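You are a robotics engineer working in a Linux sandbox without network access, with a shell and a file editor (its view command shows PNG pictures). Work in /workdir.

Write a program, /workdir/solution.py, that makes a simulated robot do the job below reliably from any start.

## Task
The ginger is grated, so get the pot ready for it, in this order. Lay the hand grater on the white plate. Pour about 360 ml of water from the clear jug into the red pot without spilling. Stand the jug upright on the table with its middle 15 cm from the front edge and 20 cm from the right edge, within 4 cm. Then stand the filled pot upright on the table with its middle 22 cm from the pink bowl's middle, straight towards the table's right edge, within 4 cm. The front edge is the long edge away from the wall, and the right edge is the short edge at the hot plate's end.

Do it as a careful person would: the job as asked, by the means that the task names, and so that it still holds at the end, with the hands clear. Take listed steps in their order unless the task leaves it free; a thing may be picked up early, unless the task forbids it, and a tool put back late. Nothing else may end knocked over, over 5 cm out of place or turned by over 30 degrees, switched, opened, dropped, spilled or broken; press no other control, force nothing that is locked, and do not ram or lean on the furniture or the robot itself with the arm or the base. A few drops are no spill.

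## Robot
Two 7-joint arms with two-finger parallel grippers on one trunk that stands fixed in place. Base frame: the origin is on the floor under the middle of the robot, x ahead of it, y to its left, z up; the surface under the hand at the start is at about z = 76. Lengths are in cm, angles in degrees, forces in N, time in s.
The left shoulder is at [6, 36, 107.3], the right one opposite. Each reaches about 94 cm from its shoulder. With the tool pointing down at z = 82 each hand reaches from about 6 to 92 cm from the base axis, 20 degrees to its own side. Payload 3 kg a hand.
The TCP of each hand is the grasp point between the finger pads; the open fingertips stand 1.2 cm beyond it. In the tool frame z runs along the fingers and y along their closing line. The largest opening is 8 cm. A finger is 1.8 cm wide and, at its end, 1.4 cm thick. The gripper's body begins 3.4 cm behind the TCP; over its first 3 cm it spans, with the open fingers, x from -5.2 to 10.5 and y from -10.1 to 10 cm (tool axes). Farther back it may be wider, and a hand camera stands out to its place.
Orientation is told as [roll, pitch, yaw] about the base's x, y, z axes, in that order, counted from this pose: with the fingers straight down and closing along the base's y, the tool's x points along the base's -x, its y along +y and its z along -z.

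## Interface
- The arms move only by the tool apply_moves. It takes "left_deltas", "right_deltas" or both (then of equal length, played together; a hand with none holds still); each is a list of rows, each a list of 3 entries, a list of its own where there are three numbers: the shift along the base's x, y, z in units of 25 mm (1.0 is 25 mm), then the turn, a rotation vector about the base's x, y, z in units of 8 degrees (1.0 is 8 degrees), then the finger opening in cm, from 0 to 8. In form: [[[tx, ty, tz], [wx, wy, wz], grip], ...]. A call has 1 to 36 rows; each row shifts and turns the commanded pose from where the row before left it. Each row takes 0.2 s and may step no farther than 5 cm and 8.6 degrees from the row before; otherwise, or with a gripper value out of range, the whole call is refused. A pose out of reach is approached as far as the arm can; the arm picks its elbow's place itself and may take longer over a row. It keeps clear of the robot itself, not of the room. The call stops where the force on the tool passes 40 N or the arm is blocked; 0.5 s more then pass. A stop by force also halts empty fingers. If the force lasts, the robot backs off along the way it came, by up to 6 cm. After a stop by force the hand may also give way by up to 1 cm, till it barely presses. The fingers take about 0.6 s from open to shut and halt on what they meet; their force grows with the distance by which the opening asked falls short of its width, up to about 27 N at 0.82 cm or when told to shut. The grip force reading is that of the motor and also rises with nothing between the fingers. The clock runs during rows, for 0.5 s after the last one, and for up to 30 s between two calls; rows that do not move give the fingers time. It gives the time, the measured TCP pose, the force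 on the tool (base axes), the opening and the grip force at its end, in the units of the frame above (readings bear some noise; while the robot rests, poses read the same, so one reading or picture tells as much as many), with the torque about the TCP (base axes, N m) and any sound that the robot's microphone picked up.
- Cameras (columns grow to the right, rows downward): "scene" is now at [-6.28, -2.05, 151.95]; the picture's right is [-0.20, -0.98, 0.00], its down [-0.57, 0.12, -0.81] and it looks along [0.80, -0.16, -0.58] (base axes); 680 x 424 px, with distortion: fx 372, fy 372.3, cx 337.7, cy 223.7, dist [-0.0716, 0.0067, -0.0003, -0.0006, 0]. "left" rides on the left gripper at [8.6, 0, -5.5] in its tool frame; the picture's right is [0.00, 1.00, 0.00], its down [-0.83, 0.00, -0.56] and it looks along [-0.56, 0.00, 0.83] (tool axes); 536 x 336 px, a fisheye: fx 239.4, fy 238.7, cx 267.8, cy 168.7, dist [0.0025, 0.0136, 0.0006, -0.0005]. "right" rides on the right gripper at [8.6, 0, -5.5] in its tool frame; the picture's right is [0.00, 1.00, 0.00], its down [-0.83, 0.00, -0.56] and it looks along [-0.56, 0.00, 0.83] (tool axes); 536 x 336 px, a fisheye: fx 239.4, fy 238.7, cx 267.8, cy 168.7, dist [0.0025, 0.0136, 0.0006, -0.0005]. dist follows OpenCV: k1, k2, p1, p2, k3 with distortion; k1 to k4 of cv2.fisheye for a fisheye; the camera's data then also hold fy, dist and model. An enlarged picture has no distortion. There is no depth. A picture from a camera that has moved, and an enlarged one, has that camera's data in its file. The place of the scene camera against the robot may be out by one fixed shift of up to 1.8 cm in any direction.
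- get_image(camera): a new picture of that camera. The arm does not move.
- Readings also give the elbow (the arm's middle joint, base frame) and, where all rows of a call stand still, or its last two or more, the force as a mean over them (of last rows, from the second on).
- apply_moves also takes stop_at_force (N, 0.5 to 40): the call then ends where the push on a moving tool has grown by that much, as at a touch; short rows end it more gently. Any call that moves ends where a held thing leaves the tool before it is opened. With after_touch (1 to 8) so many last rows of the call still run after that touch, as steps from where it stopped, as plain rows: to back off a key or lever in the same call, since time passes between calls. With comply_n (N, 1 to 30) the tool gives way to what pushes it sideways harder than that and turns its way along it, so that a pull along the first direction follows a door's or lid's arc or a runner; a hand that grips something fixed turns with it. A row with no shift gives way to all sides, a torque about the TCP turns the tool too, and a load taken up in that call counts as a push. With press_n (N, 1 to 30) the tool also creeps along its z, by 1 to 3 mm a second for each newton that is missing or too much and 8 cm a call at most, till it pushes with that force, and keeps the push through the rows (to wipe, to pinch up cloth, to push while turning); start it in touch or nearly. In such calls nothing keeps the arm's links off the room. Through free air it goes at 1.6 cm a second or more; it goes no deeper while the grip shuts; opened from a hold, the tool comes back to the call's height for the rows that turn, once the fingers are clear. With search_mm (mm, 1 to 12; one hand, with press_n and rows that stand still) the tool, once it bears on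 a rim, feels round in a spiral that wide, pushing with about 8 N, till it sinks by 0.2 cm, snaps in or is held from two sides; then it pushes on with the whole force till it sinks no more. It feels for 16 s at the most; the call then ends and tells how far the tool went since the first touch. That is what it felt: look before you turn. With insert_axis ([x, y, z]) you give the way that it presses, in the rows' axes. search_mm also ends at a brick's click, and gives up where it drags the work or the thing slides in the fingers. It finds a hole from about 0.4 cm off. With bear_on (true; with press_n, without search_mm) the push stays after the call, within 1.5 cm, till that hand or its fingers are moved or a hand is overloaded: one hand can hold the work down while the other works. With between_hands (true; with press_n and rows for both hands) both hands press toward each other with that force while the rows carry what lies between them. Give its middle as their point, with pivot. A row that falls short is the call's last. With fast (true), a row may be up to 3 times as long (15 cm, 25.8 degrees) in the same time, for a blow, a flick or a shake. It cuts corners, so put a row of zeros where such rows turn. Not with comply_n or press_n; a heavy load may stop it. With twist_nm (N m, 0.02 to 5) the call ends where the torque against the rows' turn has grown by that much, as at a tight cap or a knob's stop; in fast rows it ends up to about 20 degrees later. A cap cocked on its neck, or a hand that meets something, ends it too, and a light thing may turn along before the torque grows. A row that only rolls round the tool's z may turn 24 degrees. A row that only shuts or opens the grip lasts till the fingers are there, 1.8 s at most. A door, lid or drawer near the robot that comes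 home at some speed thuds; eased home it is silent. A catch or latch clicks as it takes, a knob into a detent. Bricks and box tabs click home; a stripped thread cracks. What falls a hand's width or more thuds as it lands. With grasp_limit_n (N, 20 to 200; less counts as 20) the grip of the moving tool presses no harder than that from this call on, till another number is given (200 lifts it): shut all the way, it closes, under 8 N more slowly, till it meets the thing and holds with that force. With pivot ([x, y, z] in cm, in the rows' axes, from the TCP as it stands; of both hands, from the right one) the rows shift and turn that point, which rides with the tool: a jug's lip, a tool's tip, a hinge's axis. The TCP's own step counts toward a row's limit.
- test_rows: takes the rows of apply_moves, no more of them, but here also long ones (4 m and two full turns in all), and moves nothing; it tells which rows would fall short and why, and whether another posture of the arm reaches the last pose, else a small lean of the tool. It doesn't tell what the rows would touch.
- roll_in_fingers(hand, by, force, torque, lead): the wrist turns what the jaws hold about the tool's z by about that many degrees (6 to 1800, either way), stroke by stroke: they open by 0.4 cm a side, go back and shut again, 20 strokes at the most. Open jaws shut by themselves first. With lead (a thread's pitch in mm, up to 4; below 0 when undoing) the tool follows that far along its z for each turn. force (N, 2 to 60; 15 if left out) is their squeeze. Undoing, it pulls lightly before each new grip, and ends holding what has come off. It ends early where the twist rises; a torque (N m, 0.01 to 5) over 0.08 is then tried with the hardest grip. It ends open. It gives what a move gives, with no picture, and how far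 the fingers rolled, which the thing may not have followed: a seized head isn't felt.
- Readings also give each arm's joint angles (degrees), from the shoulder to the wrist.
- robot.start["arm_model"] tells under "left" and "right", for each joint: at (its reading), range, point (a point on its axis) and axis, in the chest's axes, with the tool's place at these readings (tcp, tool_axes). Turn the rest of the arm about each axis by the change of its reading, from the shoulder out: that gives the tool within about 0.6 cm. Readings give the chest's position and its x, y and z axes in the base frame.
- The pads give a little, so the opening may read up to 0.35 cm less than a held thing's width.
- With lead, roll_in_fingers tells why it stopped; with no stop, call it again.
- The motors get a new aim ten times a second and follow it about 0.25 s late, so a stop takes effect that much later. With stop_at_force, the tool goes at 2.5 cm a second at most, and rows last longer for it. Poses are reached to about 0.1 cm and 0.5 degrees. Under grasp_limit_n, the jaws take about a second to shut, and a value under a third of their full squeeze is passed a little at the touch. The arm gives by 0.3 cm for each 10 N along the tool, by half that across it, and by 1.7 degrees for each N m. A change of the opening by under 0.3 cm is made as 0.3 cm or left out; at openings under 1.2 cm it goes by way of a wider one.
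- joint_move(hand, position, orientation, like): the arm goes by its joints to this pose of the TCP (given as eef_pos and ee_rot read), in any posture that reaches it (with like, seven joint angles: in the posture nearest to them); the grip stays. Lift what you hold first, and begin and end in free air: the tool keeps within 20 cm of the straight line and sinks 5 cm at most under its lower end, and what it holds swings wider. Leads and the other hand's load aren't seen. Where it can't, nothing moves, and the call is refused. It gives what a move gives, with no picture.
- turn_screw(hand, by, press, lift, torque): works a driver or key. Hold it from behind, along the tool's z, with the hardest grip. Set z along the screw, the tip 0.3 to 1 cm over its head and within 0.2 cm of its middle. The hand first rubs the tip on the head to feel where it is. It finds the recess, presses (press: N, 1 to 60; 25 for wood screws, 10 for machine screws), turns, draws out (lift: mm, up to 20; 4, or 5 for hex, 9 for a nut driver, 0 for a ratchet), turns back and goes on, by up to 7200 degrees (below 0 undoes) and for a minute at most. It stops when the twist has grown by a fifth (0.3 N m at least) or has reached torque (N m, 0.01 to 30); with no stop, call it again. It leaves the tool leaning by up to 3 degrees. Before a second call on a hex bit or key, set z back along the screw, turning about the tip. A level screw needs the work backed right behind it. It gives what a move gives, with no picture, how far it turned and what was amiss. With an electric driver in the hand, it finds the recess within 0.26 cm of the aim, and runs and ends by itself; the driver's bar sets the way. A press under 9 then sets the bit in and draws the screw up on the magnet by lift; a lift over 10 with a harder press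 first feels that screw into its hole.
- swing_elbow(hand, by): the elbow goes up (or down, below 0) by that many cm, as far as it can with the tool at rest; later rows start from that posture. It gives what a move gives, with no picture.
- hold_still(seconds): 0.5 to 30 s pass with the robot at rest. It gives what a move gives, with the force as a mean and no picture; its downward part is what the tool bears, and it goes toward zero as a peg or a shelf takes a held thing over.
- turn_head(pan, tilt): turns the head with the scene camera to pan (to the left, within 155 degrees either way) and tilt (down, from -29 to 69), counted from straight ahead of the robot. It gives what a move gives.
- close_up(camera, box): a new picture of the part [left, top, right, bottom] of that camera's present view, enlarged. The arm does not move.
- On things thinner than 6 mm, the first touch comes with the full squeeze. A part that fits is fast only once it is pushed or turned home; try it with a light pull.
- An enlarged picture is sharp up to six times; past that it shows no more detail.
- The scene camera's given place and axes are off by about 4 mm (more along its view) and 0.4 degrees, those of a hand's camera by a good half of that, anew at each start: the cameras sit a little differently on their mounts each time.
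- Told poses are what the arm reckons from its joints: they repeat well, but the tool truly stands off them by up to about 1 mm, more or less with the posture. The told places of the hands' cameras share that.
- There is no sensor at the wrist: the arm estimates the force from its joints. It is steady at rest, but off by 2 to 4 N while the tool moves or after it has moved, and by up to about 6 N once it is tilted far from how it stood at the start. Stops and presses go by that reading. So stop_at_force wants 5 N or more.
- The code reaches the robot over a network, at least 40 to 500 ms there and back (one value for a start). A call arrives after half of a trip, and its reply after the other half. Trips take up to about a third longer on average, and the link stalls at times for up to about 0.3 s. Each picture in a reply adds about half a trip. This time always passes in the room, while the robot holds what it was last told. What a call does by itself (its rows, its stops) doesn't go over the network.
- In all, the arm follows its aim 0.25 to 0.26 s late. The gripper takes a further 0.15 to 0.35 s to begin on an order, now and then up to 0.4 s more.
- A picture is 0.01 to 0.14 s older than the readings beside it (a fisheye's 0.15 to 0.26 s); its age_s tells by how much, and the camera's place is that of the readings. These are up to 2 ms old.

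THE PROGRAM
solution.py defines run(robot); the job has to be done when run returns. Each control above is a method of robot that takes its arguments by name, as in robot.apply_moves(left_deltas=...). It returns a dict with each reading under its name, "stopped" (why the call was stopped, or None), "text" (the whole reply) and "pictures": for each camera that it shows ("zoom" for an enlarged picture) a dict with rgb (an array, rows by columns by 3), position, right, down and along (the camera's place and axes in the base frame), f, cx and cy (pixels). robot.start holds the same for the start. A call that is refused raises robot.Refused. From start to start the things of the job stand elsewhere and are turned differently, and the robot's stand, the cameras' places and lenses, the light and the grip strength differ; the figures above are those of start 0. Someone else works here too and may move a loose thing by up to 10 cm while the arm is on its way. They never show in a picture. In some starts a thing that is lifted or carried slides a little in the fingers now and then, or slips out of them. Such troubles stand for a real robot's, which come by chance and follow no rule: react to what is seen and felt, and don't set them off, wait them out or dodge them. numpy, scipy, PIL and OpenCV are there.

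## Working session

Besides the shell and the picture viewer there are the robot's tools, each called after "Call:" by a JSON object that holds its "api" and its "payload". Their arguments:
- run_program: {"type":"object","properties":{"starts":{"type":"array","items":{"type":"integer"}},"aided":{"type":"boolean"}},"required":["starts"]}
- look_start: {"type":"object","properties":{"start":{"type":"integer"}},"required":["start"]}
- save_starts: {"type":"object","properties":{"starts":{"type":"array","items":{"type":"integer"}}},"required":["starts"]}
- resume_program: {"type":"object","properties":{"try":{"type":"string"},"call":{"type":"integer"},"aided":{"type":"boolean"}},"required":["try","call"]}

Start 0 reads:
time: 0.0
left_eef_pos: [63.73, 17.16, 117.17]
left_ee_rot: [0.0, 0.1, 0.2]
left_ft_force: [0.0, 0.0, 0.0]
left_torque: [0.0, 0.0, 0.0]
left_width: 8.01
left_finger_force: 0.0
left_joint angles: [12.8, 8.2, 5.7, 93.2, -0.8, 78.7, 18.8]
left_elbow: [18.21, 32.4, 137.4]
right_eef_pos: [47.47, -27.85, 120.7]
right_ee_rot: [0.0, 0.0, 0.1]
right_ft_force: [0.0, 0.0, 0.0]
right_torque: [0.0, 0.0, 0.0]
right_width: 8.01
right_finger_force: 0.1
right_joint angles: [5.4, -24.9, 4.7, 124.1, 2.0, 80.8, 9.3]
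right_elbow: [0.1, -35.91, 139.4]
chest position: [-0.01, 0.0, 107.29]
chest axes: [[1.0, 0.0, 0.0], [0.0, 1.0, 0.0], [0.0, 0.0, 1.0]]
head pan, tilt: [-11.4, 35.7]
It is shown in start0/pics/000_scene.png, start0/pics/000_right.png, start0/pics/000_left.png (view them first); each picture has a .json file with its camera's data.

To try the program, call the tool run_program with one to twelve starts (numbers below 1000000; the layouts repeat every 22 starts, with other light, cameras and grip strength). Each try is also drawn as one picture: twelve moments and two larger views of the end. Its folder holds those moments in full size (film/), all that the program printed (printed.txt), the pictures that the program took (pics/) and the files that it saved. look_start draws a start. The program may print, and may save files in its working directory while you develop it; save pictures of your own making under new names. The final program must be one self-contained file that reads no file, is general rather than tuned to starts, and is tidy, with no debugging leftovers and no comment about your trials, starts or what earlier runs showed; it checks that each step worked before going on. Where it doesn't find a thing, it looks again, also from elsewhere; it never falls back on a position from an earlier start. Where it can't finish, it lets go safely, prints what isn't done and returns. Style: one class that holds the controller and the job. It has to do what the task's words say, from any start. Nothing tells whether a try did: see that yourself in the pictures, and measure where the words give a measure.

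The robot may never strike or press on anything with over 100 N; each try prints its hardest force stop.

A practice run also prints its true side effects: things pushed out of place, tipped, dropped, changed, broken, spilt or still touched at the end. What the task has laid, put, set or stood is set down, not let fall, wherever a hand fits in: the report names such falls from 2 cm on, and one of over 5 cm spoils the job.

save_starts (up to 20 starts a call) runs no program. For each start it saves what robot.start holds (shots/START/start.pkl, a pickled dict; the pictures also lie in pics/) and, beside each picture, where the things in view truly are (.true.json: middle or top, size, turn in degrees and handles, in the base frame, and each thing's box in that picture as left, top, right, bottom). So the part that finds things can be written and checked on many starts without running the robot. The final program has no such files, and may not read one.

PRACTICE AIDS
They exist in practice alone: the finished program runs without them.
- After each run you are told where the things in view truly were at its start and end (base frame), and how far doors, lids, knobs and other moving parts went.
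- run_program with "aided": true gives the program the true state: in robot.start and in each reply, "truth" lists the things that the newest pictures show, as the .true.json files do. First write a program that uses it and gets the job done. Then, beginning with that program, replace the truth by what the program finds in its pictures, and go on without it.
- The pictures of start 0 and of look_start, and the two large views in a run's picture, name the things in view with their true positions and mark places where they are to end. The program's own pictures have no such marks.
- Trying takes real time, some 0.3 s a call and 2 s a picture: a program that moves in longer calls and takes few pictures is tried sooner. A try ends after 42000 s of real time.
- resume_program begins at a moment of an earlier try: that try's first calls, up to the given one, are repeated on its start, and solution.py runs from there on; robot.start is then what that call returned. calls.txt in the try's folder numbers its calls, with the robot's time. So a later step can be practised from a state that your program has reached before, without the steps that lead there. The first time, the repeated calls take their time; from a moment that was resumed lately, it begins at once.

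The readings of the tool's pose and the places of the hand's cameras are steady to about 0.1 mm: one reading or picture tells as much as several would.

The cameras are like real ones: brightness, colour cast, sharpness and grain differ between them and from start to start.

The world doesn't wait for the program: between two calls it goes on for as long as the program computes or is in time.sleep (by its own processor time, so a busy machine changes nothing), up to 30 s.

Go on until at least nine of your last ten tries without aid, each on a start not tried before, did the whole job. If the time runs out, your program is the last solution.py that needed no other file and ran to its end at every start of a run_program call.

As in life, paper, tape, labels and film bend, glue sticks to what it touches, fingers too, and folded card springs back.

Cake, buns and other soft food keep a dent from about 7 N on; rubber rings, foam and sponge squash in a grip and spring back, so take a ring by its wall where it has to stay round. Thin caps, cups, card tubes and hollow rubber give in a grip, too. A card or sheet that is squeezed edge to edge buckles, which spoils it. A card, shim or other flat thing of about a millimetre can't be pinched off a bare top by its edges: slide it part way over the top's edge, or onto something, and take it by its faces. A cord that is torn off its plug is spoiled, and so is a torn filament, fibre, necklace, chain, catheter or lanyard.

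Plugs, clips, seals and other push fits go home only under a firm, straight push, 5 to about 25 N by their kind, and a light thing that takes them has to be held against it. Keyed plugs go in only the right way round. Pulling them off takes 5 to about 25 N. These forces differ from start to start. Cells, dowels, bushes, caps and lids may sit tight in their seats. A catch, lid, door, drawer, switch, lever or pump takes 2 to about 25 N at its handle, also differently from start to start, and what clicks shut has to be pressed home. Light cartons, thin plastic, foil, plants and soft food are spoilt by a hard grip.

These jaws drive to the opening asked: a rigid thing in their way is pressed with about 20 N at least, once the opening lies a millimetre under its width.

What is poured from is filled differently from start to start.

```bash
cd /workdir; ls -laR . | head -50; cat start0/pics/*.json; python3 -c "import cv2, scipy, numpy; print(cv2.__version__, scipy.__version__, numpy.__version__)"; nproc; free -g
```

```text
.:
total 16
drwxr-xr-x  4 agent agent 4096 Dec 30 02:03 .
drwxr-xr-x 22 root  root  4096 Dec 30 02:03 ..
drwxr-xr-x  2 agent agent 4096 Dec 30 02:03 pics
drwxr-xr-x  3 agent agent 4096 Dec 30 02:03 start0

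./pics:
total 8
drwxr-xr-x 2 agent agent 4096 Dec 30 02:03 .
drwxr-xr-x 4 agent agent 4096 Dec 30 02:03 ..

./start0:
total 12
drwxr-xr-x 3 agent agent 4096 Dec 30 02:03 .
drwxr-xr-x 4 agent agent 4096 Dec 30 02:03 ..
drwxr-xr-x 2 agent agent 4096 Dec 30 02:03 pics

./start0/pics:
total 844
drwxr-xr-x 2 agent agent   4096 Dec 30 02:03 .
drwxr-xr-x 3 agent agent   4096 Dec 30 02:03 ..
-rw-r--r-- 1 agent agent    270 Jan  1  1970 000_left.json
-rw-r--r-- 1 agent agent 246981 Jan  1  1970 000_left.png
-rw-r--r-- 1 agent agent    268 Jan  1  1970 000_right.json
-rw-r--r-- 1 agent agent 232207 Jan  1  1970 000_right.png
-rw-r--r-- 1 agent agent    276 Jan  1  1970 000_scene.json
-rw-r--r-- 1 agent agent 358512 Jan  1  1970 000_scene.png
{"position": [55.17, 17.17, 122.64], "right": [-0.0043, 1.0, -0.0011], "down": [0.8286, 0.0041, 0.5599], "along": [0.5599, 0.0014, -0.8286], "f": 239.4, "cx": 267.8, "cy": 168.7, "fy": 238.7, "dist": [0.0025, 0.0136, 0.0006, -0.0005], "model": "fisheye", "age_s": 0.181}{"position": [38.91, -27.78, 126.14], "right": [-0.0024, 1.0, -0.001], "down": [0.8278, 0.0026, 0.561], "along": [0.561, 0.0006, -0.8278], "f": 239.4, "cx": 267.8, "cy": 168.7, "fy": 238.7, "dist": [0.0025, 0.0136, 0.0006, -0.0005], "model": "fisheye", "age_s": 0.226}{"position": [-6.28, -2.05, 151.95], "right": [-0.1985, -0.9801, 0.0], "down": [-0.5725, 0.1159, -0.8116], "along": [0.7955, -0.1611, -0.5841], "f": 372.0, "cx": 337.7, "cy": 223.7, "fy": 372.3, "dist": [-0.0716, 0.0067, -0.0003, -0.0006, 0], "model": "radial", "age_s": 0.03}4.12.0 1.16.1 2.3.5
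2
               total        used        free      shared  buff/cache   available
Mem:               3           0           3           0           0           3
Swap:              0           0           0
```

View /workdir/start0/pics/000_scene.png

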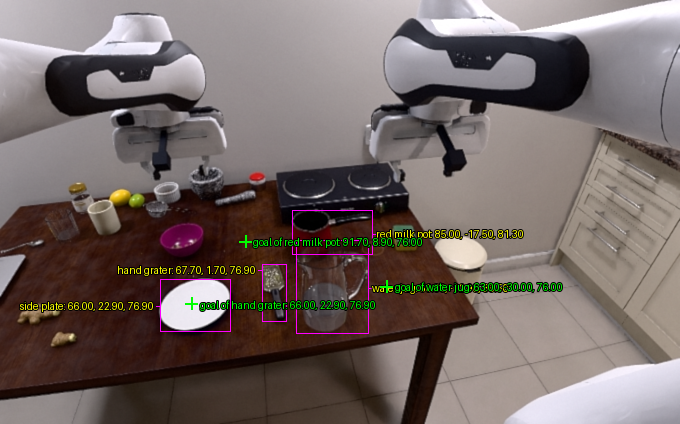

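View /workdir/start0/pics/000_right.png

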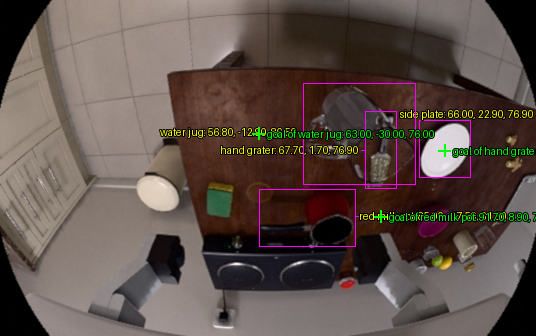

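View /workdir/start0/pics/000_left.png

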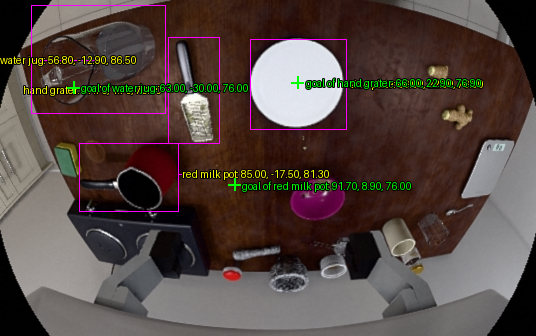

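Call:
{"api": "save_starts", "payload": {"starts": [0,1,2,3,4,5,6,7,8,9,10,11,12,13,14,15,16,17,18,19]}}

```text
shots/0: start.pkl, pics/000_scene.true.json, pics/000_right.true.json, pics/000_left.true.json
shots/1: start.pkl, pics/000_scene.true.json, pics/000_right.true.json, pics/000_left.true.json
shots/2: start.pkl, pics/000_scene.true.json, pics/000_right.true.json, pics/000_left.true.json
shots/3: start.pkl, pics/000_scene.true.json, pics/000_right.true.json, pics/000_left.true.json
shots/4: start.pkl, pics/000_scene.true.json, pics/000_right.true.json, pics/000_left.true.json
shots/5: start.pkl, pics/000_scene.true.json, pics/000_right.true.json, pics/000_left.true.json
shots/6: start.pkl, pics/000_scene.true.json, pics/000_right.true.json, pics/000_left.true.json
shots/7: start.pkl, pics/000_scene.true.json, pics/000_right.true.json, pics/000_left.true.json
shots/8: start.pkl, pics/000_scene.true.json, pics/000_right.true.json, pics/000_left.true.json
shots/9: start.pkl, pics/000_scene.true.json, pics/000_right.true.json, pics/000_left.true.json
shots/10: start.pkl, pics/000_scene.true.json, pics/000_right.true.json, pics/000_left.true.json
shots/11: start.pkl, pics/000_scene.true.json, pics/000_right.true.json, pics/000_left.true.json
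shots/12: start.pkl, pics/000_scene.true.json, pics/000_right.true.json, pics/000_left.true.json
shots/13: start.pkl, pics/000_scene.true.json, pics/000_right.true.json, pics/000_left.true.json
shots/14: start.pkl, pics/000_scene.true.json, pics/000_right.true.json, pics/000_left.true.json
shots/15: start.pkl, pics/000_scene.true.json, pics/000_right.true.json, pics/000_left.true.json
shots/16: start.pkl, pics/000_scene.true.json, pics/000_right.true.json, pics/000_left.true.json
shots/17: start.pkl, pics/000_scene.true.json, pics/000_right.true.json, pics/000_left.true.json
shots/18: start.pkl, pics/000_scene.true.json, pics/000_right.true.json, pics/000_left.true.json
shots/19: start.pkl, pics/000_scene.true.json, pics/000_right.true.json, pics/000_left.true.json
```

Call:
{"api": "save_starts", "payload": {"starts": [20,21,22,23,24,25,26,27,28,29,30,31,32,33,34,35,36,37,38,39]}}

```text
shots/20: start.pkl, pics/000_scene.true.json, pics/000_right.true.json, pics/000_left.true.json
shots/21: start.pkl, pics/000_scene.true.json, pics/000_right.true.json, pics/000_left.true.json
shots/22: start.pkl, pics/000_scene.true.json, pics/000_right.true.json, pics/000_left.true.json
shots/23: start.pkl, pics/000_scene.true.json, pics/000_right.true.json, pics/000_left.true.json
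shots/24: start.pkl, pics/000_scene.true.json, pics/000_right.true.json, pics/000_left.true.json
shots/25: start.pkl, pics/000_scene.true.json, pics/000_right.true.json, pics/000_left.true.json
shots/26: start.pkl, pics/000_scene.true.json, pics/000_right.true.json, pics/000_left.true.json
shots/27: start.pkl, pics/000_scene.true.json, pics/000_right.true.json, pics/000_left.true.json
shots/28: start.pkl, pics/000_scene.true.json, pics/000_right.true.json, pics/000_left.true.json
shots/29: start.pkl, pics/000_scene.true.json, pics/000_right.true.json, pics/000_left.true.json
shots/30: start.pkl, pics/000_scene.true.json, pics/000_right.true.json, pics/000_left.true.json
shots/31: start.pkl, pics/000_scene.true.json, pics/000_right.true.json, pics/000_left.true.json
shots/32: start.pkl, pics/000_scene.true.json, pics/000_right.true.json, pics/000_left.true.json
shots/33: start.pkl, pics/000_scene.true.json, pics/000_right.true.json, pics/000_left.true.json
shots/34: start.pkl, pics/000_scene.true.json, pics/000_right.true.json, pics/000_left.true.json
shots/35: start.pkl, pics/000_scene.true.json, pics/000_right.true.json, pics/000_left.true.json
shots/36: start.pkl, pics/000_scene.true.json, pics/000_right.true.json, pics/000_left.true.json
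shots/37: start.pkl, pics/000_scene.true.json, pics/000_right.true.json, pics/000_left.true.json
shots/38: start.pkl, pics/000_scene.true.json, pics/000_right.true.json, pics/000_left.true.json
shots/39: start.pkl, pics/000_scene.true.json, pics/000_right.true.json, pics/000_left.true.json
```

```bash
cd /workdir; ls shots/0 shots/0/pics; cat shots/0/pics/*.true.json; python3 -c "
import pickle
d=pickle.load(open('shots/0/start.pkl','rb'))
for k,v in d.items():
    if k=='pictures':
        for c,p in v.items(): print(c,{a:(b if a!='rgb' else b.shape) for a,b in p.items()})
    else: print(k,repr(v))
"
```

```text
shots/0:
pics
start.pkl

shots/0/pics:
000_left.json
000_left.png
000_left.true.json
000_right.json
000_right.png
000_right.true.json
000_scene.json
000_scene.png
000_scene.true.json
{"time_s": 0.0, "things": [{"name": "hand grater", "centre": [67.7, 1.7, 76.9], "size": [22.6, 5.9, 1.9], "yaw": 5.0, "tilt": 3, "foot_top_z": [75.5, 78.3], "box": [168, 37, 219, 143]}, {"name": "side plate", "centre": [66.0, 22.9, 76.9], "size": [18.0, 17.7, 1.8], "yaw": -16.0, "tilt": 0, "foot_top_z": [76.0, 77.8], "box": [250, 39, 346, 129]}, {"name": "water jug", "centre": [56.8, -12.9, 86.5], "size": [17.5, 11.9, 21.0], "yaw": -83.0, "tilt": 0, "foot_top_z": [76.0, 97.0], "handles": [[57.8, -20.9, 89.4]], "box": [31, 5, 165, 113]}, {"name": "red milk pot", "centre": [85.0, -17.5, 81.3], "size": [25.0, 12.5, 10.6], "yaw": -92.0, "tilt": 0, "foot_top_z": [76.0, 86.7], "handles": [[84.8, -24.2, 85.8]], "box": [79, 143, 178, 211]}, {"name": "dark wooden table", "top": [90.5, 25.0, 76.0], "size": [146.0, 81.0], "yaw": -90.0}]}{"time_s": 0.0, "things": [{"name": "hand grater", "centre": [67.7, 1.7, 76.9], "size": [22.6, 5.9, 1.9], "yaw": 5.0, "tilt": 3, "foot_top_z": [75.5, 78.3],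 "box": [365, 111, 396, 188]}, {"name": "side plate", "centre": [66.0, 22.9, 76.9], "size": [18.0, 17.7, 1.8], "yaw": -16.0, "tilt": 0, "foot_top_z": [76.0, 77.8], "box": [419, 120, 470, 177]}, {"name": "water jug", "centre": [56.8, -12.9, 86.5], "size": [17.5, 11.9, 21.0], "yaw": -83.0, "tilt": 0, "foot_top_z": [76.0, 97.0], "handles": [[57.8, -20.9, 89.4]], "box": [303, 83, 415, 184]}, {"name": "red milk pot", "centre": [85.0, -17.5, 81.3], "size": [25.0, 12.5, 10.6], "yaw": -92.0, "tilt": 0, "foot_top_z": [76.0, 86.7], "handles": [[84.8, -24.2, 85.8]], "box": [259, 189, 355, 246]}, {"name": "dark wooden table", "top": [90.5, 25.0, 76.0], "size": [146.0, 81.0], "yaw": -90.0}]}{"time_s": 0.0, "things": [{"name": "hand grater", "centre": [67.7, 1.7, 76.9], "size": [22.6, 5.9, 1.9], "yaw": 5.0, "tilt": 3, "foot_top_z": [75.5, 78.3], "box": [262, 264, 286, 321]}, {"name": "side plate", "centre": [66.0, 22.9, 76.9], "size": [18.0, 17.7, 1.8], "yaw": -16.0, "tilt": 0, "foot_top_z": [76.0, 77.8], "box": [160, 279, 230, 331]}, {"name": "water jug", "centre": [56.8, -12.9, 86.5], "size": [17.5, 11.9, 21.0], "yaw": -83.0, "tilt": 0, "foot_top_z": [76.0, 97.0], "handles": [[57.8, -20.9, 89.4]], "box": [296, 240, 368, 333]}, {"name": "red milk pot", "centre": [85.0, -17.5, 81.3], "size": [25.0, 12.5, 10.6], "yaw": -92.0, "tilt": 0, "foot_top_z": [76.0, 86.7], "handles": [[84.8, -24.2, 85.8]], "box": [292, 210, 372, 254]}, {"name": "dark wooden table", "top": [90.5, 25.0, 76.0], "size": [146.0, 81.0], "yaw": -90.0}]}stopped None
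text 'time: 0.0\nleft_eef_pos: [63.73, 17.16, 117.17]\nleft_ee_rot: [0.0, 0.1, 0.2]\nleft_ft_force: [0.0, 0.0, 0.0]\nleft_torque: [0.0, 0.0, 0.0]\nleft_width: 8.01\nleft_finger_force: 0.0\nleft_joint angles: [12.8, 8.2, 5.7, 93.2, -0.8, 78.7, 18.8]\nleft_elbow: [18.21, 32.4, 137.4]\nright_eef_pos: [47.47, -27.85, 120.7]\nright_ee_rot: [0.0, 0.0, 0.1]\nright_ft_force: [0.0, 0.0, 0.0]\nright_torque: [0.0, 0.0, 0.0]\nright_width: 8.01\nright_finger_force: 0.1\nright_joint angles: [5.4, -24.9, 4.7, 124.1, 2.0, 80.8, 9.3]\nright_elbow: [0.1, -35.91, 139.4]\nchest position: [-0.01, 0.0, 107.29]\nchest axes: [[1.0, 0.0, 0.0], [0.0, 1.0, 0.0], [0.0, 0.0, 1.0]]\nhead pan, tilt: [-11.4, 35.7]'
time 0.0
left_eef_pos [63.73, 17.16, 117.17]
left_ee_rot [0.0, 0.1, 0.2]
left_ft_force [0.0, 0.0, 0.0]
left_torque [0.0, 0.0, 0.0]
left_width 8.01
left_finger_force 0.0
left_joint angles [12.8, 8.2, 5.7, 93.2, -0.8, 78.7, 18.8]
left_elbow [18.21, 32.4, 137.4]
right_eef_pos [47.47, -27.85, 120.7]
right_ee_rot [0.0, 0.0, 0.1]
right_ft_force [0.0, 0.0, 0.0]
right_torque [0.0, 0.0, 0.0]
right_width 8.01
right_finger_force 0.1
right_joint angles [5.4, -24.9, 4.7, 124.1, 2.0, 80.8, 9.3]
right_elbow [0.1, -35.91, 139.4]
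chest position [-0.01, 0.0, 107.29]
chest axes [[1.0, 0.0, 0.0], [0.0, 1.0, 0.0], [0.0, 0.0, 1.0]]
head pan, tilt [-11.4, 35.7]
scene {'position': array([ -6.28,  -2.05, 151.95]), 'right': array([-0.1985, -0.9801,  0.    ]), 'down': array([-0.5725,  0.1159, -0.8116]), 'along': array([ 0.7955, -0.1611, -0.5841]), 'f': 372.0, 'cx': 337.7, 'cy': 223.7, 'fy': 372.3, 'dist': array([-0.0716,  0.0067, -0.0003, -0.0006,  0.    ]), 'model': 'radial', 'age_s': 0.03, 'rgb': (424, 680, 3)}
right {'position': array([ 38.91, -27.78, 126.14]), 'right': array([-0.0024,  1.    , -0.001 ]), 'down': array([0.8278, 0.0026, 0.561 ]), 'along': array([ 5.610e-01,  6.000e-04, -8.278e-01]), 'f': 239.4, 'cx': 267.8, 'cy': 168.7, 'fy': 238.7, 'dist': array([ 0.0025,  0.0136,  0.0006, -0.0005]), 'model': 'fisheye', 'age_s': 0.226, 'rgb': (336, 536, 3)}
left {'position': array([ 55.17,  17.17, 122.64]), 'right': array([-0.0043,  1.    , -0.0011]), 'down': array([0.8286, 0.0041, 0.5599]), 'along': array([ 0.5599,  0.0014, -0.8286]), 'f': 239.4, 'cx': 267.8, 'cy': 168.7, 'fy': 238.7, 'dist': array([ 0.0025,  0.0136,  0.0006, -0.0005]), 'model': 'fisheye', 'age_s': 0.181, 'rgb': (336, 536, 3)}
arm_model {'left': {'at': [12.79, 8.23, 5.72, 93.22, -0.8, 78.66, 18.8], 'range': [[-164.0, 164.0], [-99.0, 99.0], [-164.0, 164.0], [6.0, 174.0], [-164.0, 164.0], [-33.0, 179.0], [-209.0, 119.0]], 'point': [[6.0, 36.0, 0.0], [6.0, 36.0, 0.0], [10.41, 35.0, 31.27], [18.15, 32.4, 30.1], [55.41, 19.97, 30.59], [55.41, 19.97, 30.59], [63.73, 17.16, 19.88]], 'axis': [[0.0, 0.0, -1.0], [0.2215, 0.9752, 0.0], [-0.1396, 0.0317, -0.9897], [0.3165, 0.9485, -0.0143], [-0.9289, 0.313, 0.1978], [0.3192, 0.9477, -0.0006], [0.0013, 0.0002, 1.0]], 'slides': [False, False, False, False, False, False, False], 'tcp': [63.72, 17.16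, 9.88], 'tool_axes': [[-1.0, -0.0033, 0.0013], [-0.0033, 1.0, -0.0002], [-0.0013, -0.0002, -1.0]]}, 'right': {'at': [5.41, -24.89, 4.66, 124.06, 1.95, 80.76, 9.26], 'range': [[-164.0, 164.0], [-99.0, 99.0], [-164.0, 164.0], [6.0, 174.0], [-164.0, 164.0], [-33.0, 179.0], [-209.0, 119.0]], 'point': [[6.0, -36.0, 0.0], [6.0, -36.0, 0.0], [-7.24, -37.25, 28.67], [0.12, -35.88, 32.13], [38.79, -29.25, 34.1], [38.79, -29.25, 34.1], [47.47, -27.83, 23.39]], 'axis': [[0.0, 0.0, 1.0], [-0.0942, 0.9956, 0.0], [-0.4189, -0.0396, 0.9072], [-0.1673, 0.9853, -0.0342], [0.974, 0.1598, -0.1606], [-0.162, 0.9868, -0.0005], [0.0, -0.0005, -1.0]], 'slides': [False, False, False, False, False, False, False], 'tcp': [47.47, -27.84, 13.39], 'tool_axes': [[-1.0, -0.001, 0.0], [-0.001, 1.0, -0.0005], [0.0, -0.0005, -1.0]]}}
```

```bash
cd /workdir; cat > tab.py <<'E'
import json,pickle,sys
for s in range(40):
    T={}
    for c in ['scene','left','right']:
        for t in json.load(open(f'shots/{s}/pics/000_{c}.true.json'))['things']:
            T[t['name']]=t
    d=pickle.load(open(f'shots/{s}/start.pkl','rb'))
    print(s,'L',d['left_eef_pos'],'R',d['right_eef_pos'],d['head pan, tilt'],d['pictures']['scene']['position'], d['chest position'])
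    for n,t in T.items():
        print('    ',n,t.get('centre',t.get('top')),t['size'],t['yaw'],t.get('handles',''))
E
python3 tab.py | head -150
python3 -c "
from PIL import Image
for k in range(4):
    im=Image.new('RGB',(680*2,424*3))
    for i in range(6):
        im.paste(Image.open(f'shots/{k*6+i}/pics/000_scene.png'),(680*(i%2),424*(i//2)))
    im.save(f'm{k}.png')
"
```

```text
0 L [63.73, 17.16, 117.17] R [47.47, -27.85, 120.7] [-11.4, 35.7] [ -6.28  -2.05 151.95] [-0.01, 0.0, 107.29]
     hand grater [67.7, 1.7, 76.9] [22.6, 5.9, 1.9] 5.0 
     side plate [66.0, 22.9, 76.9] [18.0, 17.7, 1.8] -16.0 
     water jug [56.8, -12.9, 86.5] [17.5, 11.9, 21.0] -83.0 [[57.8, -20.9, 89.4]]
     red milk pot [85.0, -17.5, 81.3] [25.0, 12.5, 10.6] -92.0 [[84.8, -24.2, 85.8]]
     dark wooden table [90.5, 25.0, 76.0] [146.0, 81.0] -90.0 
1 L [45.12, 26.69, 114.45] R [57.16, -24.11, 117.37] [-4.8, 36.9] [ -6.2   -0.86 151.74] [0.01, 0.0, 107.3]
     hand grater [74.6, 20.9, 76.9] [22.6, 5.9, 1.9] 88.0 
     side plate [55.9, 33.5, 76.9] [18.0, 17.7, 1.8] -164.0 
     water jug [56.8, 13.3, 86.5] [17.5, 11.9, 21.0] 171.0 [[48.9, 14.5, 89.4]]
     red milk pot [76.3, -12.3, 81.3] [25.0, 12.5, 10.6] -69.0 [[78.8, -18.5, 85.8]]
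     dark wooden table [80.5, 20.0, 76.0] [146.0, 81.0] -90.0 
     ginger piece [50.3, 50.1, 77.0] [5.1, 4.2, 2.1] -90.0 
2 L [60.5, 22.24, 110.43] R [60.69, -30.03, 112.92] [-6.8, 57.7] [ -8.51  -0.94 148.4 ] [-0.01, 0.0, 107.29]
     hand grater [75.2, 13.8, 76.9] [22.6, 5.9, 1.9] -38.0 
     side plate [30.1, 23.2, 76.9] [18.0, 17.7, 1.8] 89.0 
     water jug [39.4, -6.4, 86.5] [17.5, 11.9, 21.0] 98.0 [[38.2, 1.5, 89.4]]
     red milk pot [56.6, -11.1, 81.3] [25.0, 12.5, 10.6] -98.0 [[55.7, -17.8, 85.8]]
     dark wooden table [65.5, 25.0, 76.0] [146.0, 81.0] -90.0 Traceback (most recent call last):
  File "/workdir/tab.py", line 10, in <module>
    print('    ',n,t.get('centre',t.get('top')),t['size'],t['yaw'],t.get('handles',''))
                                                ~^^^^^^^^
KeyError: 'size'
```

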